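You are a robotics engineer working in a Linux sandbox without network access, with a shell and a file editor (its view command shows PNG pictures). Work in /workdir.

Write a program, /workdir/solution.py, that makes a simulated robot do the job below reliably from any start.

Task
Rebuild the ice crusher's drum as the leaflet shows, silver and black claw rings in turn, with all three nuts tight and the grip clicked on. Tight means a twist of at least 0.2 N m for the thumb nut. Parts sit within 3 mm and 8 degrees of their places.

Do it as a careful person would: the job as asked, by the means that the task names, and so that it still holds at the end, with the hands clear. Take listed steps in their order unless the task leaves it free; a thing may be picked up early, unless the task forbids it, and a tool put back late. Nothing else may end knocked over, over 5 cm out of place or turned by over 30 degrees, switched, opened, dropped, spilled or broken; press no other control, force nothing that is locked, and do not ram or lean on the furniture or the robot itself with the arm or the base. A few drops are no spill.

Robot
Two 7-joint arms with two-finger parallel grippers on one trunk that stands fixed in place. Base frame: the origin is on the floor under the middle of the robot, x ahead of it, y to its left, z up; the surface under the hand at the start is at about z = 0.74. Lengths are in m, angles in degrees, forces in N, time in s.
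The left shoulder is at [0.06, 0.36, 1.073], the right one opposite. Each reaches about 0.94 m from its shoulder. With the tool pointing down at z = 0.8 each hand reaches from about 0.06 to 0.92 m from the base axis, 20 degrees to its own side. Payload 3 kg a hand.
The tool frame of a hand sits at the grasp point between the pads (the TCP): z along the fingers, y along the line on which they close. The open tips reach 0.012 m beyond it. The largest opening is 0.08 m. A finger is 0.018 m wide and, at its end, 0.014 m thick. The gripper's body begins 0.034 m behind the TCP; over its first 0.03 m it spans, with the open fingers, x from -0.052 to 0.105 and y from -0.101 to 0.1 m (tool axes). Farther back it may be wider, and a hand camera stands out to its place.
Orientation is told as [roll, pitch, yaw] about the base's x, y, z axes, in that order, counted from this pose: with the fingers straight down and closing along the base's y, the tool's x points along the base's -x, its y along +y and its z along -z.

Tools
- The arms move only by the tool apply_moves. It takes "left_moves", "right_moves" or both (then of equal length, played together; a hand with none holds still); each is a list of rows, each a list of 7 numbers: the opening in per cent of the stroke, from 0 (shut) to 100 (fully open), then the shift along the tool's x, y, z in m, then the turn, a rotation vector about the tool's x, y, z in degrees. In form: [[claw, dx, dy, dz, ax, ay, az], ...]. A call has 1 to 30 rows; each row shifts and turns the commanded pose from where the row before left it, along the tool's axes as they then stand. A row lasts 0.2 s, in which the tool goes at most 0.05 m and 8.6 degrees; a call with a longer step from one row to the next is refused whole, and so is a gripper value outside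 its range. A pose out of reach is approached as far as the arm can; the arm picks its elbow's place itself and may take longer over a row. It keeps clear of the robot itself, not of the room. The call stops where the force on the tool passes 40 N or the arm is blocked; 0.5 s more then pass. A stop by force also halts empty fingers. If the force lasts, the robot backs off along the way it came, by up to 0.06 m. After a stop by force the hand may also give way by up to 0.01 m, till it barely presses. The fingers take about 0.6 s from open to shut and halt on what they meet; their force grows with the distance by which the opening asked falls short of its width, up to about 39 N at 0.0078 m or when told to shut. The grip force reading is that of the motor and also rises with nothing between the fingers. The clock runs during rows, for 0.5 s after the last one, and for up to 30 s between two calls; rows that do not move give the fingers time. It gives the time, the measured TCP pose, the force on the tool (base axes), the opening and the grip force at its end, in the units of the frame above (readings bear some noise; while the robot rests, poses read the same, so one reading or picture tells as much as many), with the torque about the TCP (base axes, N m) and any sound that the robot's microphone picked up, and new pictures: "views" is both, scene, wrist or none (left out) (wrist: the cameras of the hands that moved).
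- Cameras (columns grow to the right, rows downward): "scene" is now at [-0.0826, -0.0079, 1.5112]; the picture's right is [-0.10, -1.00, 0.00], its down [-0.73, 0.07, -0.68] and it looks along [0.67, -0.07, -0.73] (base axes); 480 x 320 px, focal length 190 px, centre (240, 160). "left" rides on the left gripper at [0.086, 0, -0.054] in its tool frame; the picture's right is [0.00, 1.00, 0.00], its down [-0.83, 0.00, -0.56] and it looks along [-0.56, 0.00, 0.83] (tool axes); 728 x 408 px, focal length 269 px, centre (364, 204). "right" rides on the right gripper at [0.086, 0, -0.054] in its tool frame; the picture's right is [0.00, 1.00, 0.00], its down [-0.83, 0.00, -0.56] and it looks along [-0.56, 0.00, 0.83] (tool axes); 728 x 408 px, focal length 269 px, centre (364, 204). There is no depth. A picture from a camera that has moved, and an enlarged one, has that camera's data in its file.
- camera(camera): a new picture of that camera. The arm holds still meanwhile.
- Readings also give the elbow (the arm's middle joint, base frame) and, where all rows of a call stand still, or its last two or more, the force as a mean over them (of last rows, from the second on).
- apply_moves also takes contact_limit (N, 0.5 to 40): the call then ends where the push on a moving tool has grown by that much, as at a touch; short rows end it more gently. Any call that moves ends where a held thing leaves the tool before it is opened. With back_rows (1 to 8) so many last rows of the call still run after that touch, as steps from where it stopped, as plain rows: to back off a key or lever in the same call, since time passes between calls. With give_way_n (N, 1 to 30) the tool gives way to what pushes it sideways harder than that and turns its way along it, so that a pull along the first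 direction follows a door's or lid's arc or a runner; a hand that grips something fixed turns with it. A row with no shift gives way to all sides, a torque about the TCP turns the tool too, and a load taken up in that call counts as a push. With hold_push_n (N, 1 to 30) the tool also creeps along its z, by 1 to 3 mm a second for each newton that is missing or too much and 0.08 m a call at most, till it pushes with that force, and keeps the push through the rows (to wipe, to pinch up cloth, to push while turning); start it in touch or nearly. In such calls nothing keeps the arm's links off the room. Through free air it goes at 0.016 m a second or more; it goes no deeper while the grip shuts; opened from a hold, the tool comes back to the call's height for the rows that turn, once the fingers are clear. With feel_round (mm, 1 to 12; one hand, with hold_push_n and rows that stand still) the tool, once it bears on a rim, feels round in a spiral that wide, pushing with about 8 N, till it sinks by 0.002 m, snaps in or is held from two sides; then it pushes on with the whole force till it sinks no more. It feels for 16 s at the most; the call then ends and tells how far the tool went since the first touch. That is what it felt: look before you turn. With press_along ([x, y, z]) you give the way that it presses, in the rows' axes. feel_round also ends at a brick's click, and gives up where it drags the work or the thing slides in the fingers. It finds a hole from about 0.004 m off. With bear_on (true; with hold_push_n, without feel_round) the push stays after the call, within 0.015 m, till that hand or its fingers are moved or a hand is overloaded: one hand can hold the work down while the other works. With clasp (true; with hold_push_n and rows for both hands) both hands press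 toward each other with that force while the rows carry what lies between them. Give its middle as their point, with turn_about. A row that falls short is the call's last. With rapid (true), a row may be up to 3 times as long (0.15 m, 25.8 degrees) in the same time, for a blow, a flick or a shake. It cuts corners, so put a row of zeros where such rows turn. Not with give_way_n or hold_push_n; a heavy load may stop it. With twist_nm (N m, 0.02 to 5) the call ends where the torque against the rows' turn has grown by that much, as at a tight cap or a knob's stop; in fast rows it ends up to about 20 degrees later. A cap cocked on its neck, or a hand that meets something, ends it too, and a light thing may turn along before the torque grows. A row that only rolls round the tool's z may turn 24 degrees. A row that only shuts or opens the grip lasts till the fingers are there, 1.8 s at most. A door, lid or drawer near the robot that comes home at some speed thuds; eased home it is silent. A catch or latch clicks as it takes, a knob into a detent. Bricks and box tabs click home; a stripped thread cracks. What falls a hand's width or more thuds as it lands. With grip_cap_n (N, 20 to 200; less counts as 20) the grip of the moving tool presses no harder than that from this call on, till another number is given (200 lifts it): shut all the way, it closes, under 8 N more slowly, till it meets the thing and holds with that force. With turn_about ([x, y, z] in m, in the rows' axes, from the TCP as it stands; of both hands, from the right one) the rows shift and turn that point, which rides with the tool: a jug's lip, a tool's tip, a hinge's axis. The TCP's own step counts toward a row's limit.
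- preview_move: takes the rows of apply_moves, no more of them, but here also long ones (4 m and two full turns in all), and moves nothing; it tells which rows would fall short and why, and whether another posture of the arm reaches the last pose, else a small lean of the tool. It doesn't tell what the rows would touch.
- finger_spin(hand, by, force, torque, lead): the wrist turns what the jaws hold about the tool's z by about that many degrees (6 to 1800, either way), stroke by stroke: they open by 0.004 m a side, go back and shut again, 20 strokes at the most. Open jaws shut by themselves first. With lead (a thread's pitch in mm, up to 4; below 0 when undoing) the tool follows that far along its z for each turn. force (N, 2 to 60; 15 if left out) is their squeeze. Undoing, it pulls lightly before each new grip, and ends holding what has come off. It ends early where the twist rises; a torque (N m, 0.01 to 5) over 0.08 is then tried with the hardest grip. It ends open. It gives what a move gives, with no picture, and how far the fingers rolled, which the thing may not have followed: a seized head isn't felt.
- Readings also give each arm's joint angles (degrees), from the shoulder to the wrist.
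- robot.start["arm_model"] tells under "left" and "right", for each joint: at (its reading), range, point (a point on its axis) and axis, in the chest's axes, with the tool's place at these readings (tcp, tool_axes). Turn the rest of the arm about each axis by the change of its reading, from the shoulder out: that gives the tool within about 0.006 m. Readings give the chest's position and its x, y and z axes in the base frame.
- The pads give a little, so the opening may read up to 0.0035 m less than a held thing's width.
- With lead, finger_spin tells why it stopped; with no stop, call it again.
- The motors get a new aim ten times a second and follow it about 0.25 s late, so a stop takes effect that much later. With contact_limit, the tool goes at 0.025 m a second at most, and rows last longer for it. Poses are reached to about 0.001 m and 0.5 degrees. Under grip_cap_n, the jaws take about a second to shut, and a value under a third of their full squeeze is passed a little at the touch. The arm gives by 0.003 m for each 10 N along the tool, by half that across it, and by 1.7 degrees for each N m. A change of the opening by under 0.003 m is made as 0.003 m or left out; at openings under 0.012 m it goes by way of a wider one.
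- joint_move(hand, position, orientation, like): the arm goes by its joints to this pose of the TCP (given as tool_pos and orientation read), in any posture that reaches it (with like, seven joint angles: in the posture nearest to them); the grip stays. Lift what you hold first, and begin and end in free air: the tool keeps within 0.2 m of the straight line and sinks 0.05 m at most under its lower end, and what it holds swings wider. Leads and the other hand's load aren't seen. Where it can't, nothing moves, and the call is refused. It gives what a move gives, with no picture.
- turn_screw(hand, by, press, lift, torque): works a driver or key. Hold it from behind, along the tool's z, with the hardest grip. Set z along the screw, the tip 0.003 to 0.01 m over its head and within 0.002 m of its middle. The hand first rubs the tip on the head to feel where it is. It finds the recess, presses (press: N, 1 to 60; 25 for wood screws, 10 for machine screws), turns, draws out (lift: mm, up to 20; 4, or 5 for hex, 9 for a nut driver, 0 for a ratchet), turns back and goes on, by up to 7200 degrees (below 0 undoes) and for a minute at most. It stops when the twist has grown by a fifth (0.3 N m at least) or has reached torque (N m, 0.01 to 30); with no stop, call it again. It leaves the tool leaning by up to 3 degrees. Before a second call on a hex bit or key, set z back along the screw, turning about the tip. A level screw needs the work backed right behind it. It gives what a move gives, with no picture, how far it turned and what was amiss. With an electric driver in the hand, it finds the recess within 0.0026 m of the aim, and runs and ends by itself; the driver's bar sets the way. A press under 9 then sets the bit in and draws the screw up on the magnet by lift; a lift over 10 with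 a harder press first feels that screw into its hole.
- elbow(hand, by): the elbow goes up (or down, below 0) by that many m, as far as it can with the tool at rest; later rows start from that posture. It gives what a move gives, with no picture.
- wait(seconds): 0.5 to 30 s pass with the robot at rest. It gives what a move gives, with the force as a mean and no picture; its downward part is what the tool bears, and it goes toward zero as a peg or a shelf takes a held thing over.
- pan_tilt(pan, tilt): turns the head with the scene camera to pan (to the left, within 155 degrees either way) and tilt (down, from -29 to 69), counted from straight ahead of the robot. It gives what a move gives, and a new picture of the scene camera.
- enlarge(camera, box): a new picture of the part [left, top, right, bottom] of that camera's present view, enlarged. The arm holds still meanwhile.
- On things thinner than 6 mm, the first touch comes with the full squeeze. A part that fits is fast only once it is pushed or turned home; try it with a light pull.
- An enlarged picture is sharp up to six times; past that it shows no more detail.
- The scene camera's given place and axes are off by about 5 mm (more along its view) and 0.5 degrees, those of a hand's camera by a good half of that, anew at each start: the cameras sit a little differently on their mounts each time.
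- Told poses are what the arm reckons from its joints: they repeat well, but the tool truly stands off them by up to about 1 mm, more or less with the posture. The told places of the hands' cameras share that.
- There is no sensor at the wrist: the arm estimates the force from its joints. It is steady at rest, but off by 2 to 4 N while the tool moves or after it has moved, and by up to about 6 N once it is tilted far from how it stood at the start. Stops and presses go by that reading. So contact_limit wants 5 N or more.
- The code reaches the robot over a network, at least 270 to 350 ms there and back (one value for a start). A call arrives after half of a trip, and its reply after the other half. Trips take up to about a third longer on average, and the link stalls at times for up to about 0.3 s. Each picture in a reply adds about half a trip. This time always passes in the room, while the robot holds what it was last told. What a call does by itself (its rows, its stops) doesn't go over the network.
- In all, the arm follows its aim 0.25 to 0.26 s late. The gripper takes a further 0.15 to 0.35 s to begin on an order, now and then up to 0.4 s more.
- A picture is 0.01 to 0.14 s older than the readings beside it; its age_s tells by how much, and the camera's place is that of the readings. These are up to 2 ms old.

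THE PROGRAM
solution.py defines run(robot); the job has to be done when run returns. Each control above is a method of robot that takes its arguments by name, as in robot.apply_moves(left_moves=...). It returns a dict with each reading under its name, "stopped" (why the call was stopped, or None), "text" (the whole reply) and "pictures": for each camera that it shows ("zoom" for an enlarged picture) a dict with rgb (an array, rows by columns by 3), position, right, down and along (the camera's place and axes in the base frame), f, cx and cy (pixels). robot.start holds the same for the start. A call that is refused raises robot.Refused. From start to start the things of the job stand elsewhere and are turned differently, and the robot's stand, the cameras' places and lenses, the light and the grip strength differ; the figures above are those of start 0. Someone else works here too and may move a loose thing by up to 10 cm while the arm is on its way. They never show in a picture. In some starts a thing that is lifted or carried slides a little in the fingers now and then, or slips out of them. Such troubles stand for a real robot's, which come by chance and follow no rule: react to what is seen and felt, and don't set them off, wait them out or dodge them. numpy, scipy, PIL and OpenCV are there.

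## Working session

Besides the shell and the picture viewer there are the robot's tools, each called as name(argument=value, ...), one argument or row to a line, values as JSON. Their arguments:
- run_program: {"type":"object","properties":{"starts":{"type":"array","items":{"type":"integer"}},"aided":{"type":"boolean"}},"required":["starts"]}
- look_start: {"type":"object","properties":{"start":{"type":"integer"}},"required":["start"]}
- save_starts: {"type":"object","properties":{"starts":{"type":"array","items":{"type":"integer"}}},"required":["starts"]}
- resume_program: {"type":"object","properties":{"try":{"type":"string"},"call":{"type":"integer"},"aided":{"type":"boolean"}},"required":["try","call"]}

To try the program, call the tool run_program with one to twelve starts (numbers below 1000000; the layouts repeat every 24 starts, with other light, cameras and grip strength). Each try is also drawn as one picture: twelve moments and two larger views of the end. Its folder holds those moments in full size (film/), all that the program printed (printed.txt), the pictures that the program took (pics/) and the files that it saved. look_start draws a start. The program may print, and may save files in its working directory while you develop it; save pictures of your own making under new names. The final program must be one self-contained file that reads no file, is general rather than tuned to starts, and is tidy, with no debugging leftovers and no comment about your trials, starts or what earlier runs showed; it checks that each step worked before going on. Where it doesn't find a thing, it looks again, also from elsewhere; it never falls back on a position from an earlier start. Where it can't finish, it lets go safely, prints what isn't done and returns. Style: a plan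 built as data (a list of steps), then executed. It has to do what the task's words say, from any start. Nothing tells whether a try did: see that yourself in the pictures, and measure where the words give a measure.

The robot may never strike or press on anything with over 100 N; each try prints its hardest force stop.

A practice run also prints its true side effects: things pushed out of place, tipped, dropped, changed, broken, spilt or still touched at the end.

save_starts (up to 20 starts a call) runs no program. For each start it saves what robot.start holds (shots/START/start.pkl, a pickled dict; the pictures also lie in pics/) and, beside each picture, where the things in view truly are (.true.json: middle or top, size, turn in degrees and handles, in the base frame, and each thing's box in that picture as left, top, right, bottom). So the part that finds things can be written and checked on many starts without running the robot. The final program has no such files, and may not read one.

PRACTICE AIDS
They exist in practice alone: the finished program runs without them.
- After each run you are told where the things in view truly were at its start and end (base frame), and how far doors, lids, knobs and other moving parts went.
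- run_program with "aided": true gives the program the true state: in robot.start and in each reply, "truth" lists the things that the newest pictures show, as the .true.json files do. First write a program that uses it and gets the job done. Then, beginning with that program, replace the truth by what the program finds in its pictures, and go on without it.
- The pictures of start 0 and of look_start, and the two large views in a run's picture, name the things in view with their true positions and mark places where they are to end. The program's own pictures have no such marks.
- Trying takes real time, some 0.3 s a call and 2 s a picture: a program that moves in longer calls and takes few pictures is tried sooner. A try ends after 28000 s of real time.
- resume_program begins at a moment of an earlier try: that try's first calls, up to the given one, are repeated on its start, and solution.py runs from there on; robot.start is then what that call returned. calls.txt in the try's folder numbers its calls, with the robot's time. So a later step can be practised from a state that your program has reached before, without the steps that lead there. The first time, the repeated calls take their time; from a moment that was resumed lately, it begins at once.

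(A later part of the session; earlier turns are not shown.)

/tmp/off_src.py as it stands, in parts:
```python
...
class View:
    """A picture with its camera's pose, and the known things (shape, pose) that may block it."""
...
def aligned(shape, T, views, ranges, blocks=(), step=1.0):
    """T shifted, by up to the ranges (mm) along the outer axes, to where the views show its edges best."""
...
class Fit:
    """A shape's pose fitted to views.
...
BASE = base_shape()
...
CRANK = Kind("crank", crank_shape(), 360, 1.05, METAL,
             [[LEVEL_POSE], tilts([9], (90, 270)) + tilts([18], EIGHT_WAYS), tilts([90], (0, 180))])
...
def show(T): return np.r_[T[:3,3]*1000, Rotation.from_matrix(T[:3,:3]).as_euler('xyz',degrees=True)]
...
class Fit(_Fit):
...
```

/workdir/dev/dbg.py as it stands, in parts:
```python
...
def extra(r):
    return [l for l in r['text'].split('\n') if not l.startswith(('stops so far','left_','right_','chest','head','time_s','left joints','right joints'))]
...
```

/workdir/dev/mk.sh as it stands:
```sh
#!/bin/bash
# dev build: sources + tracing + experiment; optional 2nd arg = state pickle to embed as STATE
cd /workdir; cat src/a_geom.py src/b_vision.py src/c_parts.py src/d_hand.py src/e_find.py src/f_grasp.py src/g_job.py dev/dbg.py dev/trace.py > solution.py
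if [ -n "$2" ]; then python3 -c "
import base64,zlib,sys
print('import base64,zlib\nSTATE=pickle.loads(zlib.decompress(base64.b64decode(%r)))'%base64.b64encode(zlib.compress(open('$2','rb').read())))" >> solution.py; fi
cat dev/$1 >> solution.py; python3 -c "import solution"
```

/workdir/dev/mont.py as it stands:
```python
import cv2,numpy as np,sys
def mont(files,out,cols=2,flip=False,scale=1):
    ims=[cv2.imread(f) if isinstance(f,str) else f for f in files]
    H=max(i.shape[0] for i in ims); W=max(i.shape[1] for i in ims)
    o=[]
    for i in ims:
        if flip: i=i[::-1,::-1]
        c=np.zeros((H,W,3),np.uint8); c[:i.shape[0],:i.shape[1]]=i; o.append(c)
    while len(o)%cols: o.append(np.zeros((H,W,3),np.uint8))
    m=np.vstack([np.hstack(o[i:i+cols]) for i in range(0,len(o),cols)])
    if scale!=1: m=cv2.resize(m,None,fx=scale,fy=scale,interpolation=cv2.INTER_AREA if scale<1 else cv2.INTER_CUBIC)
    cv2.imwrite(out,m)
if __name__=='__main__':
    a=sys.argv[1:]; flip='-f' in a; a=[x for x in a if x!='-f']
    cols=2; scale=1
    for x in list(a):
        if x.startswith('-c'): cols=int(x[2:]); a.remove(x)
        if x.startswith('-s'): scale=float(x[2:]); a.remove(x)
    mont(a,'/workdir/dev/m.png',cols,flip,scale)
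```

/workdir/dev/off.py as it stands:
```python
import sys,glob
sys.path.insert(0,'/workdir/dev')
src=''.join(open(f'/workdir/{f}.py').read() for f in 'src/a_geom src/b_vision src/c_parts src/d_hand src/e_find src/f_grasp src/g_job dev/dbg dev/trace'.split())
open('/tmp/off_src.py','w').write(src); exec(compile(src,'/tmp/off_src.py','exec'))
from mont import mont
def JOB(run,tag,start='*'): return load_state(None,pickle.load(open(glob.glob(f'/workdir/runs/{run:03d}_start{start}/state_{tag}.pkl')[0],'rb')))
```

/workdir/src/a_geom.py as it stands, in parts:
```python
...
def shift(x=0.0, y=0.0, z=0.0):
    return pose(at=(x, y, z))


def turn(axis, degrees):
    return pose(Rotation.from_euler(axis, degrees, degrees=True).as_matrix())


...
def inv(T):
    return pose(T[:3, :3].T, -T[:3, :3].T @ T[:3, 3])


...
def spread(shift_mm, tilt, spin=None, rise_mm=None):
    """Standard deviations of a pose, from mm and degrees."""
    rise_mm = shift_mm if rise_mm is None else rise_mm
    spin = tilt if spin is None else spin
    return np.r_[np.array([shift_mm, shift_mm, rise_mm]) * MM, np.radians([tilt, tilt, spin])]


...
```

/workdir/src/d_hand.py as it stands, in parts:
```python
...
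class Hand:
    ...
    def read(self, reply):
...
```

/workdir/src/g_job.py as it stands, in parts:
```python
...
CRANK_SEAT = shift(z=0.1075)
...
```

View /workdir/runs/031_start12/film.png

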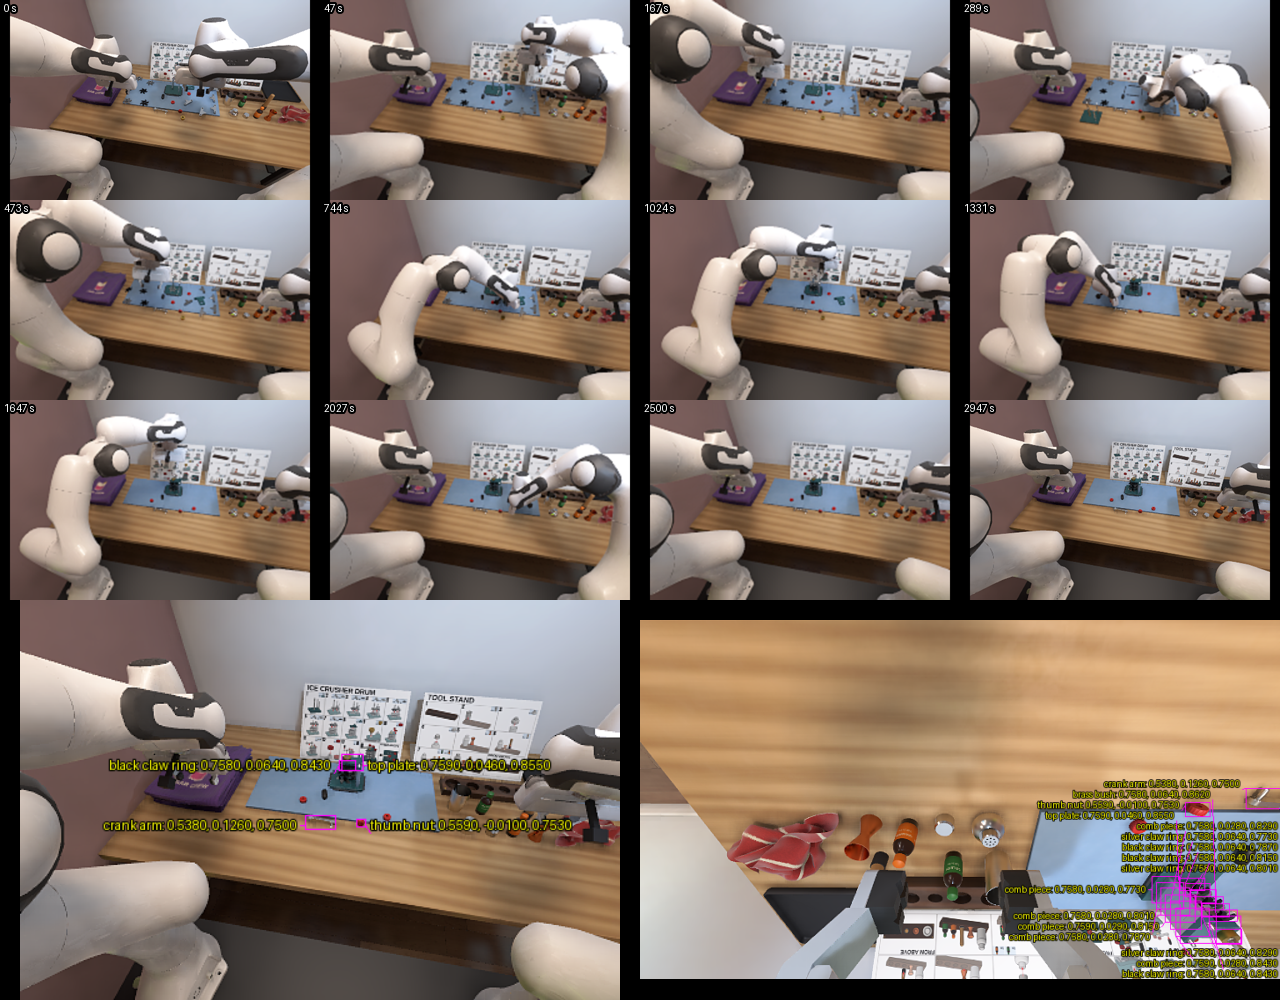

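View /workdir/runs/031_start14/film.png

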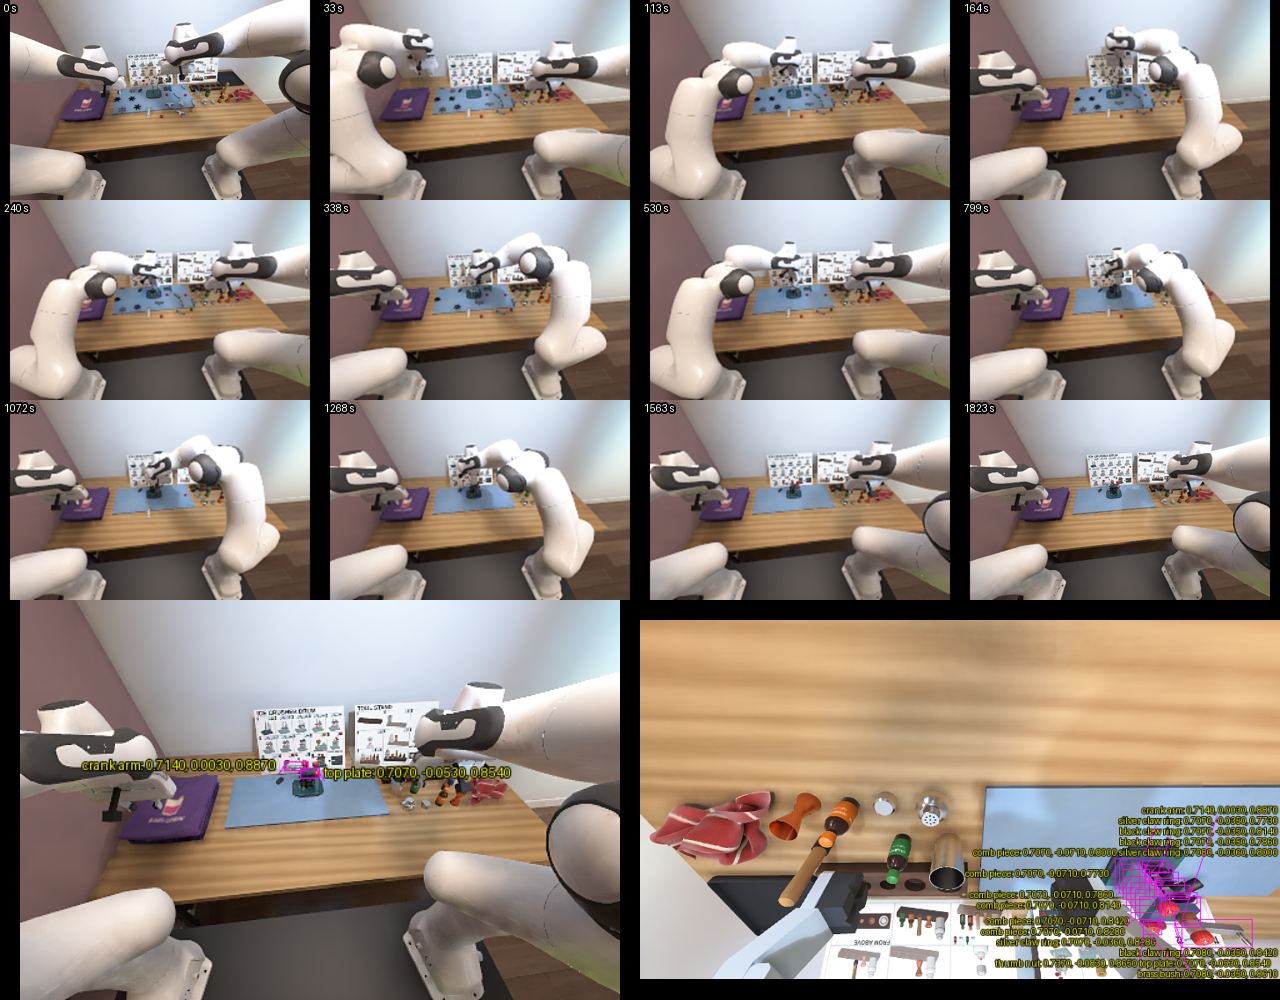

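```bash
cd /workdir; cp -r src src_bak_031; wc -l runs/031_start1[24]/calls.txt; ls runs/031_start14/pics | wc -l; sed -n 1,5p runs/031_start14/calls.txt; cat dev/rs.sh dev/e3.py
```

```text
 1631 runs/031_start12/calls.txt
  743 runs/031_start14/calls.txt
 2374 total
458
1 2.3 s apply_moves
2 3.9 s apply_moves
3 6.0 s apply_moves
4 6.4 s enlarge
5 9.1 s apply_moves
#!/bin/bash
# rs.sh exp.py RUN TAG : build for a resume and tell the call number
cd /workdir; d=$(ls -d runs/$(printf %03d $2)_start${4:-*} | head -1); dev/mk.sh $1 $d/state_$3.pkl
python3 - <<P
import pickle
t=pickle.load(open('$d/state_$3.pkl','rb'))['t']
L=[l.split() for l in open('$d/calls.txt') if l[0].isdigit()]
k=min(range(len(L)),key=lambda i:abs(float(L[i][1])-t))
while k+1<len(L) and L[k+1][3] in('enlarge','camera'): k+=1
print('$d',t,L[k])
P
def run(robot):
    job=load_state(robot,STATE)
    try:
        for step in PLAN[len(job.done):]: job.do(step)
    except Trouble as t: print('STOPPED',t)
    job.let_go()
```

```bash
cd /workdir; awk '$2>1330 && $2<1560' runs/031_start14/calls.txt | awk '{printf "%s:%s:%s ", $1,$2,substr($4,1,7)}'; echo; echo; awk '$2>1640 && $2<2130' runs/031_start12/calls.txt | awk '{printf "%s:%s:%s ", $1,$2,substr($4,1,4)}'
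```

```text
422:1332.9:apply_m 423:1335.0:apply_m 424:1336.2:apply_m 425:1337.7:apply_m 426:1338.7:apply_m 427:1343.4:apply_m 428:1344.6:apply_m 429:1346.5:apply_m 430:1346.8:camera 431:1348.4:apply_m 432:1348.7:camera 433:1350.3:apply_m 434:1350.6:camera 435:1352.3:apply_m 436:1352.6:camera 437:1355.2:apply_m 438:1355.6:camera 439:1357.3:apply_m 440:1357.6:camera 441:1359.3:apply_m 442:1359.7:camera 443:1361.3:apply_m 444:1361.7:camera 445:1364.6:apply_m 446:1366.5:apply_m 447:1366.7:camera 448:1368.5:apply_m 449:1368.8:camera 450:1370.4:apply_m 451:1370.8:camera 452:1372.4:apply_m 453:1372.8:camera 454:1375.2:apply_m 455:1375.5:camera 456:1377.1:apply_m 457:1377.4:camera 458:1379.2:apply_m 459:1379.5:camera 460:1381.1:apply_m 461:1381.4:camera 462:1392.5:apply_m 463:1392.8:preview 464:1397.0:apply_m 465:1399.0:apply_m 466:1400.2:apply_m 467:1401.8:apply_m 468:1402.8:apply_m 469:1407.5:apply_m 470:1408.7:apply_m 471:1410.7:apply_m 472:1411.0:camera 473:1412.6:apply_m 474:1412.8:camera 475:1414.5:apply_m 476:1414.8:camera 477:1416.4:apply_m 478:1417.5:elbow 479:1417.8:camera 480:1420.3:apply_m 481:1420.7:camera 482:1422.5:apply_m 483:1422.8:camera 484:1424.3:apply_m 485:1424.7:camera 486:1426.4:apply_m 487:1426.8:camera 488:1429.8:apply_m 489:1431.6:apply_m 490:1432.0:camera 491:1433.5:apply_m 492:1433.9:camera 493:1435.5:apply_m 494:1435.8:camera 495:1437.4:apply_m 496:1437.7:camera 497:1440.3:apply_m 498:1440.6:camera 499:1442.4:apply_m 500:1442.7:camera 501:1444.5:apply_m 502:1444.8:camera 503:1446.4:apply_m 504:1446.8:camera 505:1457.1:apply_m 506:1458.3:apply_m 507:1458.6:preview 508:1462.9:apply_m 509:1464.9:apply_m 510:1466.2:apply_m 511:1467.7:apply_m 512:1468.7:apply_m 513:1473.3:apply_m 514:1474.5:apply_m 515:1476.3:apply_m 516:1476.6:camera 517:1478.2:apply_m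 518:1478.5:camera 519:1480.1:apply_m 520:1481.2:elbow 521:1481.5:camera 522:1483.1:apply_m 523:1484.3:elbow 524:1484.6:camera 525:1487.0:apply_m 526:1487.3:camera 527:1489.0:apply_m 528:1489.3:camera 529:1491.1:apply_m 530:1491.4:camera 531:1493.1:apply_m 532:1493.5:camera 533:1496.5:apply_m 534:1498.4:apply_m 535:1498.7:camera 536:1500.3:apply_m 537:1500.6:camera 538:1502.3:apply_m 539:1502.7:camera 540:1504.3:apply_m 541:1505.5:elbow 542:1505.9:camera 543:1508.3:apply_m 544:1508.6:camera 545:1510.2:apply_m 546:1510.5:camera 547:1512.3:apply_m 548:1512.6:camera 549:1514.2:apply_m 550:1514.6:camera 551:1526.7:apply_m 552:1527.0:preview 553:1531.5:apply_m 554:1532.8:elbow 555:1534.8:apply_m 556:1536.1:apply_m 557:1537.5:apply_m 558:1538.5:apply_m 559:1543.4:apply_m 560:1545.2:apply_m 561:1545.5:camera 562:1547.2:apply_m 563:1547.5:camera 564:1549.1:apply_m 565:1549.4:camera 566:1551.1:apply_m 567:1551.4:camera 568:1553.8:apply_m 569:1554.2:camera 570:1555.8:apply_m 571:1556.1:camera 572:1557.7:apply_m 573:1558.0:camera 574:1559.8:apply_m 

857:1641.0:elbo 858:1641.3:came 859:1642.9:appl 860:1644.0:elbo 861:1644.3:came 862:1646.6:appl 863:1646.9:came 864:1648.5:appl 865:1648.7:came 866:1650.4:appl 867:1650.7:came 868:1652.4:appl 869:1652.7:came 870:1655.6:appl 871:1658.2:appl 872:1658.5:came 873:1660.1:appl 874:1660.3:came 875:1661.9:appl 876:1662.2:came 877:1663.7:appl 878:1664.0:came 879:1666.5:appl 880:1666.8:came 881:1668.4:appl 882:1668.7:came 883:1671.0:appl 884:1671.3:came 885:1672.8:appl 886:1673.1:came 887:1681.1:prev 888:1684.5:appl 889:1684.8:enla 890:1686.8:appl 891:1690.1:appl 892:1691.5:appl 893:1693.1:appl 894:1694.9:appl 895:1695.2:enla 896:1695.8:prev 897:1698.0:appl 898:1701.2:appl 899:1702.6:appl 900:1704.0:appl 901:1705.5:prev 902:1706.7:appl 903:1707.0:enla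 904:1708.9:appl 905:1712.3:appl 906:1713.7:appl 907:1715.3:appl 908:1717.1:appl 909:1717.4:enla 910:1718.0:prev 911:1720.0:appl 912:1723.2:appl 913:1724.6:appl 914:1726.0:appl 915:1727.5:prev 916:1729.1:appl 917:1729.4:enla 918:1730.8:appl 919:1734.2:appl 920:1735.5:appl 921:1737.2:appl 922:1739.0:appl 923:1739.3:enla 924:1739.9:prev 925:1741.9:appl 926:1745.1:appl 927:1746.5:appl 928:1747.9:appl 929:1749.4:prev 930:1750.6:appl 931:1750.9:enla 932:1752.3:appl 933:1755.7:appl 934:1757.1:appl 935:1758.7:appl 936:1760.5:appl 937:1760.8:enla 938:1761.4:prev 939:1763.4:appl 940:1766.6:appl 941:1768.0:appl 942:1769.4:appl 943:1770.8:prev 944:1772.5:appl 945:1772.8:enla 946:1774.7:appl 947:1778.1:appl 948:1779.5:appl 949:1781.1:appl 950:1782.9:appl 951:1783.2:enla 952:1783.8:prev 953:1785.8:appl 954:1789.1:appl 955:1790.5:appl 956:1792.0:appl 957:1793.5:prev 958:1795.2:appl 959:1795.5:enla 960:1797.4:appl 961:1800.8:appl 962:1802.0:appl 963:1803.6:appl 964:1805.4:appl 965:1805.7:enla 966:1806.3:prev 967:1808.3:appl 968:1811.5:appl 969:1812.9:appl 970:1814.2:appl 971:1815.6:appl 972:1819.0:appl 973:1820.8:appl 974:1821.1:came 975:1822.8:appl 976:1823.9:elbo 977:1824.2:came 978:1825.8:appl 979:1826.8:elbo 980:1827.1:came 981:1828.7:appl 982:1829.8:elbo 983:1830.0:came 984:1832.4:appl 985:1833.7:elbo 986:1834.0:came 987:1835.6:appl 988:1835.8:came 989:1837.5:appl 990:1837.8:came 991:1839.5:appl 992:1839.8:came 993:1842.8:appl 994:1844.7:appl 995:1845.0:came 996:1846.7:appl 997:1847.0:came 998:1848.7:appl 999:1849.0:came 1000:1850.5:appl 1001:1850.8:came 1002:1853.9:appl 1003:1854.2:came 1004:1855.8:appl 1005:1856.1:came 1006:1857.7:appl 1007:1858.0:came 1008:1859.5:appl 1009:1859.8:came 1010:1893.5:appl 1011:1896.3:appl 1012:1897.4:elbo 1013:1897.7:enla 1014:1900.0:appl 1015:1900.3:enla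 1016:1902.4:appl 1017:1905.2:appl 1018:1906.3:elbo 1019:1906.6:enla 1020:1915.2:prev 1021:1918.4:appl 1022:1919.5:elbo 1023:1921.5:appl 1024:1921.8:enla 1025:1923.7:appl 1026:1927.1:appl 1027:1928.5:appl 1028:1930.1:appl 1029:1932.0:appl 1030:1933.1:elbo 1031:1933.4:enla 1032:1934.0:prev 1033:1936.2:appl 1034:1939.4:appl 1035:1940.8:appl 1036:1942.2:appl 1037:1943.8:prev 1038:1946.8:appl 1039:1947.1:enla 1040:1948.5:appl 1041:1951.9:appl 1042:1953.3:appl 1043:1954.9:appl 1044:1956.7:appl 1045:1957.8:elbo 1046:1958.1:enla 1047:1958.7:prev 1048:1961.1:appl 1049:1964.3:appl 1050:1965.5:appl 1051:1967.0:appl 1052:1968.6:prev 1053:1971.6:appl 1054:1972.9:elbo 1055:1973.2:enla 1056:1974.6:appl 1057:1978.0:appl 1058:1979.4:appl 1059:1981.0:appl 1060:1983.5:appl 1061:1983.8:enla 1062:1984.4:prev 1063:1987.0:appl 1064:1990.4:appl 1065:1991.8:appl 1066:1993.2:appl 1067:1994.8:prev 1068:1997.8:appl 1069:1998.0:enla 1070:1999.5:appl 1071:2002.9:appl 1072:2004.2:appl 1073:2005.8:appl 1074:2007.7:appl 1075:2007.9:enla 1076:2008.5:prev 1077:2010.7:appl 1078:2014.0:appl 1079:2015.2:appl 1080:2016.6:appl 1081:2018.4:prev 1082:2021.4:appl 1083:2021.7:enla 1084:2023.6:appl 1085:2026.9:appl 1086:2028.3:appl 1087:2030.0:appl 1088:2031.8:appl 1089:2032.1:enla 1090:2032.6:prev 1091:2035.0:appl 1092:2038.3:appl 1093:2039.7:appl 1094:2041.1:appl 1095:2042.8:prev 1096:2045.8:appl 1097:2046.0:enla 1098:2048.0:appl 1099:2051.4:appl 1100:2052.8:appl 1101:2054.4:appl 1102:2056.2:appl 1103:2056.5:enla 1104:2057.0:prev 1105:2059.4:appl 1106:2062.7:appl 1107:2063.8:appl 1108:2065.2:appl 1109:2066.6:appl 1110:2070.2:appl 1111:2072.2:appl 1112:2072.5:came 1113:2074.1:appl 1114:2074.3:came 1115:2075.9:appl 1116:2076.2:came 1117:2077.7:appl 1118:2078.8:elbo 1119:2079.1:came 1120:2081.4:appl 1121:2081.7:came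 1122:2083.4:appl 1123:2083.7:came 1124:2085.2:appl 1125:2085.5:came 1126:2087.2:appl 1127:2087.5:came 1128:2090.5:appl 1129:2092.3:appl 1130:2092.6:came 1131:2094.1:appl 1132:2094.4:came 1133:2096.0:appl 1134:2096.2:came 1135:2097.8:appl 1136:2098.1:came 1137:2101.2:appl 1138:2101.5:came 1139:2103.0:appl 1140:2103.3:came 1141:2105.0:appl 1142:2105.3:came 1143:2107.0:appl 1144:2107.3:came 
```

```bash
cd /workdir; awk '$2>1040 && $2<1335' runs/031_start14/calls.txt | awk '{printf "%s:%s:%s ", $1,$2,substr($4,1,7)}'; echo; for f in runs/031_start14/pics/{3[6-9],4[0-3]}*zoom.json; do echo $(basename $f) $(cat $f | tr -d '\n ' | cut -c1-42); done
```

```text
380:1056.5:finger_ 381:1071.8:finger_ 382:1073.6:apply_m 383:1074.0:enlarge 384:1077.9:apply_m 385:1078.2:preview 386:1082.5:apply_m 387:1082.8:enlarge 388:1084.8:apply_m 389:1088.2:apply_m 390:1089.6:apply_m 391:1091.3:apply_m 392:1095.8:apply_m 393:1097.1:elbow 394:1097.4:enlarge 395:1097.9:enlarge 396:1100.4:apply_m 397:1102.8:apply_m 398:1104.5:apply_m 399:1105.9:apply_m 400:1106.2:enlarge 401:1110.9:apply_m 402:1111.2:preview 403:1114.7:apply_m 404:1115.0:enlarge 405:1117.0:apply_m 406:1120.3:apply_m 407:1121.8:apply_m 408:1123.4:apply_m 409:1128.9:apply_m 410:1129.2:enlarge 411:1129.7:enlarge 412:1132.2:apply_m 413:1133.9:apply_m 414:1201.7:finger_ 415:1267.9:finger_ 416:1304.6:finger_ 417:1320.1:finger_ 418:1321.5:apply_m 419:1321.8:enlarge 420:1328.2:apply_m 421:1328.5:preview 422:1332.9:apply_m 
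360_zoom.json {"position":[0.5857,-0.0842,0.9179],"right
363_zoom.json {"position":[0.5848,-0.0841,1.0113],"right
366_zoom.json {"position":[0.4237,-0.3919,0.8766],"right
372_zoom.json {"position":[0.6635,-0.1103,1.0165],"right
373_zoom.json {"position":[0.6635,-0.1104,1.0164],"right
386_zoom.json {"position":[0.6638,-0.1094,1.0098],"right
389_zoom.json {"position":[0.6346,-0.2347,0.879],"right"
396_zoom.json {"position":[0.6939,-0.1565,1.0069],"right
397_zoom.json {"position":[0.6939,-0.1564,1.0069],"right
410_zoom.json {"position":[0.6625,-0.0387,1.0121],"right
413_zoom.json {"position":[0.4308,-0.1651,0.8672],"right
419_zoom.json {"position":[0.6537,-0.164,1.0052],"right"
420_zoom.json {"position":[0.6536,-0.1639,1.0052],"right
433_zoom.json {"position":[0.5912,-0.0691,1.0134],"right
437_zoom.json {"position":[0.4353,0.0197,0.8653],"right"
```

```bash
cd /workdir/dev; cat > picof.py <<'E'
import glob,json,numpy as np
from PIL import Image
def zooms(run):
    calls=[int(l.split()[0]) for l in open(run+'/calls.txt') if l[0].isdigit() and l.split()[3]=='enlarge']
    fs=sorted(glob.glob(run+'/pics/*_zoom.json'),key=lambda f:int(f.split('/')[-1].split('_')[0]))
    return dict(zip(calls,fs)),len(calls),len(fs)
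def pic(f):
    d=json.load(open(f)); d['rgb']=np.array(Image.open(f[:-4]+'png').convert('RGB')); return d
E
python3 - <<'E'
from picof import *
import cv2
z,a,b=zooms('/workdir/runs/031_start14'); print(a,b,list(z.items())[-12:])
E
```

```text
82 82 [(366, '/workdir/runs/031_start14/pics/413_zoom.json'), (372, '/workdir/runs/031_start14/pics/419_zoom.json'), (373, '/workdir/runs/031_start14/pics/420_zoom.json'), (383, '/workdir/runs/031_start14/pics/433_zoom.json'), (387, '/workdir/runs/031_start14/pics/437_zoom.json'), (394, '/workdir/runs/031_start14/pics/444_zoom.json'), (395, '/workdir/runs/031_start14/pics/445_zoom.json'), (400, '/workdir/runs/031_start14/pics/450_zoom.json'), (404, '/workdir/runs/031_start14/pics/454_zoom.json'), (410, '/workdir/runs/031_start14/pics/461_zoom.json'), (411, '/workdir/runs/031_start14/pics/462_zoom.json'), (419, '/workdir/runs/031_start14/pics/472_zoom.json')]
```

```bash
cd /workdir/dev; cat > t53.py <<'E'
from off import *
from picof import *
z,a,b=zooms('/workdir/runs/031_start14')
base=shift(0.7075,-0.035,0.7652)@turn('z',-90.3)
ims=[]
for c in (394,400,411,419):
    v=View(pic(z[c]))
    b=Fit(BASE,aligned(BASE,base,[v],(6,6,0),step=0.5),[v],spread(2,0.25,0.7,1.0),(1.5,0.7,0.4))
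    fit=max((Fit(CRANK.shape,aligned(CRANK.shape,base@CRANK_SEAT@turn('z',a),[v],(5,5,3)),[v],spread(2,1,3),(2,1,0.5)) for a in range(-14,15,2)),key=lambda f:f.score)
    print(c,'%.2f'%fit.score,show(inv(base)@fit.pose))
    ims.append(cv2.resize(v.rgb[...,::-1],(640,359)))
cv2.imwrite('/tmp/m.png',np.vstack([np.hstack(ims[:2]),np.hstack(ims[2:])]))
E
python3 t53.py
```

```text
394 0.31 [  0.14  -5.85 107.83  -0.57   0.32  -0.49]
400 0.64 [  0.05   2.09 106.2    0.87  -1.18  -0.52]
411 0.71 [  2.2   -0.86 109.85   1.14  -1.03  -0.26]
419 0.53 [  1.39  -0.42 107.58  -0.05  -0.66  -8.27]
```

View /tmp/m.png

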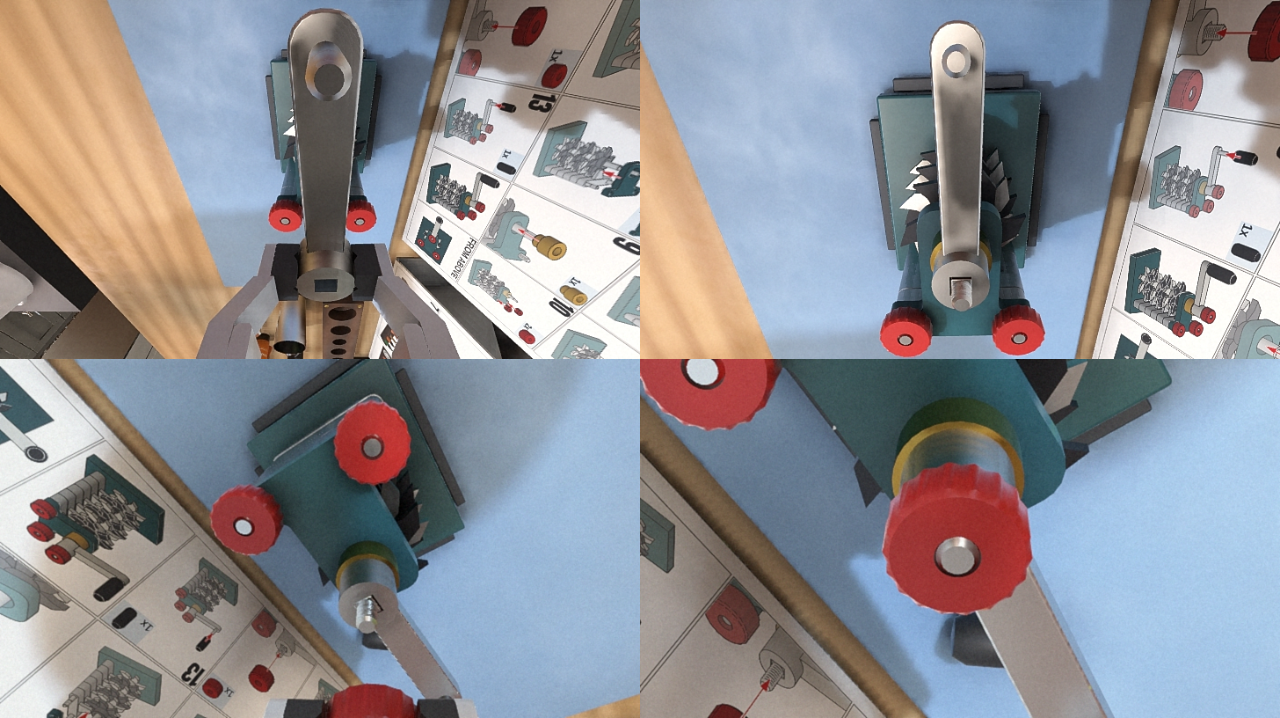

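```bash
cd /workdir; python3 - <<'E'
import glob,re
for f in sorted(glob.glob('runs/0*/printed.txt')):
    L=open(f).read().split('\n'); ang=[]; spins=[]; cur=''
    for l in L:
        m=re.match(r'\d+s (.*?): ',l)
        if m: cur=m.group(1)
        m=re.match(r'  base (\S+) \[(.*)\]',l)
        if m:
            v=[float(x) for x in m.group(2).split()]
            if v[2]>860 and float(m.group(1))>0.55: ang.append(v[5])
        m=re.match(r'   spin \S+ \[(.*?)\] \[(.*?)\] fingers rolled: (\S+)',l)
        if m and cur=='thumb nut': spins.append((float(m.group(1).split()[2]),int(float(m.group(3)))))
    if ang: print(f[5:17],ang[:1],spins[-3:])
E
```

```text
017_start4/p [-92.51] []
018_start4/p [-90.32] [(907.2, 1040), (903.7, 900), (902.8, 135)]
020_start0/p [-91.12] [(906.1, 900), (905.2, 136), (905.3, 450)]
020_start3/p [-91.58] [(903.9, 900), (903.0, 135), (903.2, 450)]
026_start2/p [-93.39] [(910.3, 184), (910.2, 200), (910.2, 1)]
026_start8/p [-91.35] [(905.0, 900), (903.9, 135), (905.7, 1)]
028_start4/p [-91.09] [(906.2, 135), (906.0, 200), (905.9, 2)]
028_start8/p [-91.92] [(903.3, 900), (905.1, 135), (905.1, 2)]
029_start0/p [-90.66] [(905.6, 900), (905.4, 184), (905.5, 1)]
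029_start1/p [-91.27] [(906.6, 900), (905.4, 184), (905.4, 17)]
029_start10/ [-92.35] [(906.6, 135), (906.5, 200), (906.6, 1)]
029_start11/ [-91.74] [(905.9, 900), (905.3, 208), (905.2, 2)]
029_start3/p [-91.73] [(905.2, 135), (905.0, 200), (905.0, 21)]
029_start9/p [-92.81] [(904.7, 910), (904.0, 129), (905.1, 22)]
030_start26/ [-91.34] [(904.8, 900), (903.9, 184), (905.6, 2)]
030_start28/ [-91.04] [(904.8, 135), (904.5, 200), (904.9, 22)]
030_start29/ [-91.08] [(903.9, 135), (904.3, 200), (904.3, 22)]
030_start30/ [-91.06] [(909.9, 135), (909.5, 200), (909.5, 21)]
030_start31/ [-91.63] [(904.8, 135), (904.7, 200), (904.7, 22)]
030_start32/ [-91.54] [(905.6, 900), (904.4, 135), (905.6, 1)]
```

```bash
cd /workdir; f=$(ls shots/*/pics/*scene*.true.json | head -1); python3 -c "
import json; d=json.load(open('$f')); print(type(d)); print([x for x in (d if isinstance(d,list) else d.get('things',d)) if 'crank' in str(x)])"; cat dev/dbg.py; cat > dev/x1.py <<'E'
def run(robot):
    def rep(tag,r):
        t=robot.camera(camera='scene')['truth']
        print(tag,np.array(r['right_tool_pos'])*1000,r['right_orientation'],r['right_torque'],' '.join(extra(r))[:130],[x for x in t if 'crank' in str(x)])
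    rep('start',robot.start)
    for k in range(10):
        r=robot.finger_spin(hand='right',by=60,force=40,torque=0.32,lead=1.25); rep(k,r)
    for k in range(2):
        r=robot.finger_spin(hand='right',by=200,force=40,torque=0.48,lead=1.25); rep(k,r)
E
dev/mk.sh x1.py
```

```text
<class 'dict'>
[{'name': 'crank arm', 'centre': [0.574, 0.0, 0.767], 'size': [0.102, 0.023, 0.03], 'yaw': 149.0, 'tilt': 0, 'foot_top_z': [0.752, 0.782], 'box': [219, 158, 230, 175]}]

import pickle, time
np.set_printoptions(precision=2, suppress=True, linewidth=170)
def show(T): return np.r_[T[:3,3]*1000, Rotation.from_matrix(T[:3,:3]).as_euler('xyz',degrees=True)]
def overlay(view, items, up=1, blocks=()):
    im=cv2.resize(view.rgb[:,:,::-1],None,fx=up,fy=up,interpolation=cv2.INTER_CUBIC)
    for shape,T in items:
        e=Edges(shape,T,view,0.0004,blocks,most=600); m=e.misses(T)[0]
        for p,k in zip(e.pixels,m):
            cv2.circle(im,tuple(np.round(((p+0.5)*up-0.5)*16).astype(int)),12,(0,255,0) if abs(k)<max(1,0.00022*e.scale) else (0,0,255),-1,cv2.LINE_AA,4)
    return im
_n=[0]
def snap(name, view, items=(), blocks=()):
    _n[0]+=1; cv2.imwrite('d%03d_%s.jpg'%(_n[0],name), overlay(view, items, 1, blocks))
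def extra(r):
    return [l for l in r['text'].split('\n') if not l.startswith(('stops so far','left_','right_','chest','head','time_s','left joints','right joints'))]
def state(h, tag=''):
    print(tag, h.reply['time_s'], show(h.pose@DOWN), 'F', h.force, 'T', h.reply[h.side+'_torque'], 'w %.1f'%(h.width*1000), h.reply[h.side+'_finger_force'], extra(h.reply))
def corners(shape,T,pad=0.004):
    lo,hi=shape.low-pad,shape.high+pad
    return put(T,[[x,y,z] for x in (lo[0],hi[0]) for y in (lo[1],hi[1]) for z in (lo[2],hi[2])])
def calib_pads(h):
    h.jaws(0.048); P=pads_shape(h.width); v=h.look(put(h.pose,[[0,-.045,0.02],[0,.045,-0.015]])); v.blocks=h.fingers(FINGER_STEM,v.tool)
    T=v.tool@PADS_IN_TOOL; best=None
    for d in [(0,0,0)]+[(x,y,z) for x in(-3,3) for y in(-3,3) for z in(-3,3)]:
        f=Fit(P,nudged(T,np.r_[np.array(d)*MM,0,0,0]),[v],spread(4,0.3),prior=T,most=200)
        if best is None or f.score>best.score: best=f
    h.mount=inv(v.told)@T@inv(best.pose)@v.told
    print('mount',h.side,show(h.mount),best.score); snap('pads',v,[(P,best.pose)])
```

resume_program(
  try="031_start14",
  call=415,
  aided=true,
)

```text
start 14: the program ran to its end; ended at 1455 s after 25 calls; force stops 1, the hardest at 45 N; side effects: none; picture: runs/032_start14/film.png
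truly, at the start (base frame, m): silver claw ring middle [0.55, 0.227, 0.759], turned -4.0 degrees; comb piece middle [0.562, -0.259, 0.759], turned -87.0 degrees; black claw ring middle [0.668, 0.155, 0.759], turned -73.0 degrees; comb piece middle [0.559, -0.38, 0.759], turned 88.0 degrees; silver claw ring middle [0.822, 0.259, 0.758], turned -87.0 degrees; comb piece middle [0.661, -0.258, 0.759], turned 123.0 degrees; black claw ring middle [0.565, 0.105, 0.759], turned -173.0 degrees; comb piece middle [0.465, -0.237, 0.747], turned -29.0 degrees; silver claw ring middle [0.77, 0.155, 0.759], turned -22.0 degrees; comb piece middle [0.552, -0.166, 0.759], turned -7.0 degrees; black claw ring middle [0.674, 0.283, 0.759], turned 119.0 degrees; comb piece middle [0.774, -0.331, 0.759], turned -93.0 degrees; top plate middle [0.763, -0.179, 0.757], turned -90.0 degrees; brass bush middle [0.487, -0.331, 0.751], turned 19.0 degrees; crank arm middle [0.505, 0.013, 0.765], turned -7.0 degrees; thumb nut middle [0.68, -0.161, 0.758], turned -89.0 degrees
truly, at the end (base frame, m): silver claw ring middle [0.708, -0.036, 0.8], turned -31.0 degrees; comb piece middle [0.707, -0.07, 0.786], turned -90.0 degrees; black claw ring middle [0.707, -0.035, 0.786], turned -91.0 degrees; comb piece middle [0.707, -0.071, 0.814], turned -90.0 degrees; silver claw ring middle [0.708, -0.036, 0.828], turned -150.0 degrees; comb piece middle [0.707, -0.071, 0.8], turned -90.0 degrees; black claw ring middle [0.707, -0.035, 0.814], turned -151.0 degrees; comb piece middle [0.707, -0.071, 0.842], turned -91.0 degrees; silver claw ring middle [0.707, -0.035, 0.773], turned -30.0 degrees; comb piece middle [0.707, -0.071, 0.828], turned -91.0 degrees; black claw ring middle [0.708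, -0.035, 0.842], turned -30.0 degrees; comb piece middle [0.707, -0.071, 0.773], turned -91.0 degrees; top plate middle [0.707, -0.053, 0.854], turned -91.0 degrees; brass bush middle [0.708, -0.035, 0.861], turned 33.0 degrees; crank arm middle [0.713, 0.003, 0.887], turned -98.0 degrees; thumb nut middle [0.737, -0.083, 0.865], turned 141.0 degrees
rokes: 1 [{'name': 'crank arm', 'centre': [0.71, 0.004, 0.887], 'size': [0.102, 0.023, 0.03], 'yaw': -94.0, 'tilt': 0, 'foot_top_z': [0.872, 0.902]}]
4 [707.5 -36.2 906. ] [0.0, 0.5, -29.0] [-0.24, 0.17, 0.05] fingers rolled: 1.0 strokes: 2 stopped: the twist at the wrist rose to the torque asked for [{'name': 'crank arm', 'centre': [0.712, 0.004, 0.887], 'size': [0.102, 0.023, 0.03], 'yaw': -96.0, 'tilt': 0, 'foot_top_z': [0.872, 0.902]}]
5 [707.4 -36.1 905.9] [0.1, 0.6, -34.8] [-0.18, -0.08, -0.06] fingers rolled: 1.0 strokes: 2 stopped: the twist at the wrist rose to the torque asked for [{'name': 'crank arm', 'centre': [0.712, 0.003, 0.887], 'size': [0.102, 0.023, 0.03], 'yaw': -97.0, 'tilt': 0, 'foot_top_z': [0.872, 0.902]}]
6 [707.3 -35.9 906.1] [0.0, 0.6, -38.3] [-0.22, 0.06, 0.02] fingers rolled: 1.0 strokes: 2 stopped: the twist at the wrist rose to the torque asked for [{'name': 'crank arm', 'centre': [0.712, 0.003, 0.887], 'size': [0.102, 0.023, 0.03], 'yaw': -97.0, 'tilt': 0, 'foot_top_z': [0.872, 0.902]}]
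7 [707.3 -35.7 906. ] [0.0, 0.7, -47.1] [0.0, 0.0, 0.11] fingers rolled: 1.0 strokes: 2 stopped: the twist at the wrist rose to the torque asked for [{'name': 'crank arm', 'centre': [0.712, 0.003, 0.887], 'size': [0.102, 0.023, 0.03], 'yaw': -97.0, 'tilt': 0, 'foot_top_z': [0.872, 0.902]}]
8 [707.2 -35.5 905.9] [0.0, 0.7, -49.7] [-0.1, 0.04, 0.1] fingers rolled: 1.0 strokes: 2 stopped: the twist at the wrist rose to the torque asked for [{'name': 'crank arm', 'centre': [0.712, 0.003, 0.887], 'size': [0.102, 0.023, 0.03], 'yaw': -97.0, 'tilt': 0, 'foot_top_z': [0.872, 0.902]}]
9 [707.2 -35.3 905.8] [0.0, 0.7, -52.6] [-0.15, 0.08, 0.17] fingers rolled: 1.0 strokes: 2 stopped: the twist at the wrist rose to the torque asked for [{'name': 'crank arm', 'centre': [0.712, 0.003, 0.887], 'size': [0.102, 0.023, 0.03], 'yaw': -97.0, 'tilt': 0, 'foot_top_z': [0.872, 0.902]}]
0 [707.5 -35.1 905.7] [0.0, 0.8, -64.6] [-0.17, -0.04, 0.1] fingers rolled: 1.0 strokes: 2 stopped: the twist at the wrist rose to the torque asked for [{'name': 'crank arm', 'centre': [0.713, 0.003, 0.887], 'size': [0.102, 0.023, 0.03], 'yaw': -98.0, 'tilt': 0, 'foot_top_z': [0.872, 0.902]}]
1 [707.2 -34.1 905.8] [0.0, -0.8, 110.2] [0.06, -0.15, 0.12] fingers rolled: 1.0 strokes: 2 stopped: the twist at the wrist rose to the torque asked for [{'name': 'crank arm', 'centre': [0.713, 0.003, 0.887], 'size': [0.102, 0.023, 0.03], 'yaw': -98.0, 'tilt': 0, 'foot_top_z': [0.872, 0.902]}]
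```

```bash
cd /workdir; sed -e "s/'size.*'yaw'/yaw/" -e "s/'tilt.*//" runs/032_start14/printed.txt | cut -c1-230
```

```text
start [708.2 -36.4 906.3] [-0.2, -0.1, -81.5] [-0.01, 0.0, 0.12] fingers rolled: 900.0 strokes: 6 [{'name': 'crank arm', 'centre': [0.708, 0.004, 0.887], yaw: -90.0, 
0 [708.2 -36.4 906.3] [-0.2, 0.0, -80.6] [-0.23, 0.08, 0.14] fingers rolled: 60.0 strokes: 1 [{'name': 'crank arm', 'centre': [0.708, 0.004, 0.887], yaw: -90.0, 
1 [708.2 -36.1 906.1] [-0.2, 0.1, -79.7] [-0.13, 0.06, 0.25] fingers rolled: 60.0 strokes: 1 [{'name': 'crank arm', 'centre': [0.708, 0.004, 0.887], yaw: -91.0, 
2 [708.2 -36.4 906.3] [-0.3, 0.2, -78.8] [-0.05, 0.18, 0.09] fingers rolled: 60.0 strokes: 1 [{'name': 'crank arm', 'centre': [0.709, 0.004, 0.888], yaw: -92.0, 
3 [707.8 -35.8 906. ] [-0.3, 0.2, -77.8] [-0.15, 0.28, 0.04] fingers rolled: 60.0 strokes: 1 [{'name': 'crank arm', 'centre': [0.71, 0.004, 0.887], yaw: -94.0, 
4 [707.5 -36.2 906. ] [0.0, 0.5, -29.0] [-0.24, 0.17, 0.05] fingers rolled: 1.0 strokes: 2 stopped: the twist at the wrist rose to the torque asked for [{'name': 'crank arm', 'centre': [0.712, 0.004, 0.887], yaw: -96.0, 
5 [707.4 -36.1 905.9] [0.1, 0.6, -34.8] [-0.18, -0.08, -0.06] fingers rolled: 1.0 strokes: 2 stopped: the twist at the wrist rose to the torque asked for [{'name': 'crank arm', 'centre': [0.712, 0.003, 0.887], yaw: -97.0, 
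6 [707.3 -35.9 906.1] [0.0, 0.6, -38.3] [-0.22, 0.06, 0.02] fingers rolled: 1.0 strokes: 2 stopped: the twist at the wrist rose to the torque asked for [{'name': 'crank arm', 'centre': [0.712, 0.003, 0.887], yaw: -97.0, 
7 [707.3 -35.7 906. ] [0.0, 0.7, -47.1] [0.0, 0.0, 0.11] fingers rolled: 1.0 strokes: 2 stopped: the twist at the wrist rose to the torque asked for [{'name': 'crank arm', 'centre': [0.712, 0.003, 0.887], yaw: -97.0, 
8 [707.2 -35.5 905.9] [0.0, 0.7, -49.7] [-0.1, 0.04, 0.1] fingers rolled: 1.0 strokes: 2 stopped: the twist at the wrist rose to the torque asked for [{'name': 'crank arm', 'centre': [0.712, 0.003, 0.887], yaw: -97.0, 
9 [707.2 -35.3 905.8] [0.0, 0.7, -52.6] [-0.15, 0.08, 0.17] fingers rolled: 1.0 strokes: 2 stopped: the twist at the wrist rose to the torque asked for [{'name': 'crank arm', 'centre': [0.712, 0.003, 0.887], yaw: -97.0, 
0 [707.5 -35.1 905.7] [0.0, 0.8, -64.6] [-0.17, -0.04, 0.1] fingers rolled: 1.0 strokes: 2 stopped: the twist at the wrist rose to the torque asked for [{'name': 'crank arm', 'centre': [0.713, 0.003, 0.887], yaw: -98.0, 
1 [707.2 -34.1 905.8] [0.0, -0.8, 110.2] [0.06, -0.15, 0.12] fingers rolled: 1.0 strokes: 2 stopped: the twist at the wrist rose to the torque asked for [{'name': 'crank arm', 'centre': [0.713, 0.003, 0.887], yaw: -98.0, 
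```

save_starts(
  starts=[12,14,15,16],
)

```text
shots/12: start.pkl, pics/000_scene.true.json, pics/000_right.true.json, pics/000_left.true.json
shots/14: start.pkl, pics/000_scene.true.json, pics/000_right.true.json, pics/000_left.true.json
shots/15: start.pkl, pics/000_scene.true.json, pics/000_right.true.json, pics/000_left.true.json
shots/16: start.pkl, pics/000_scene.true.json, pics/000_right.true.json, pics/000_left.true.json
```

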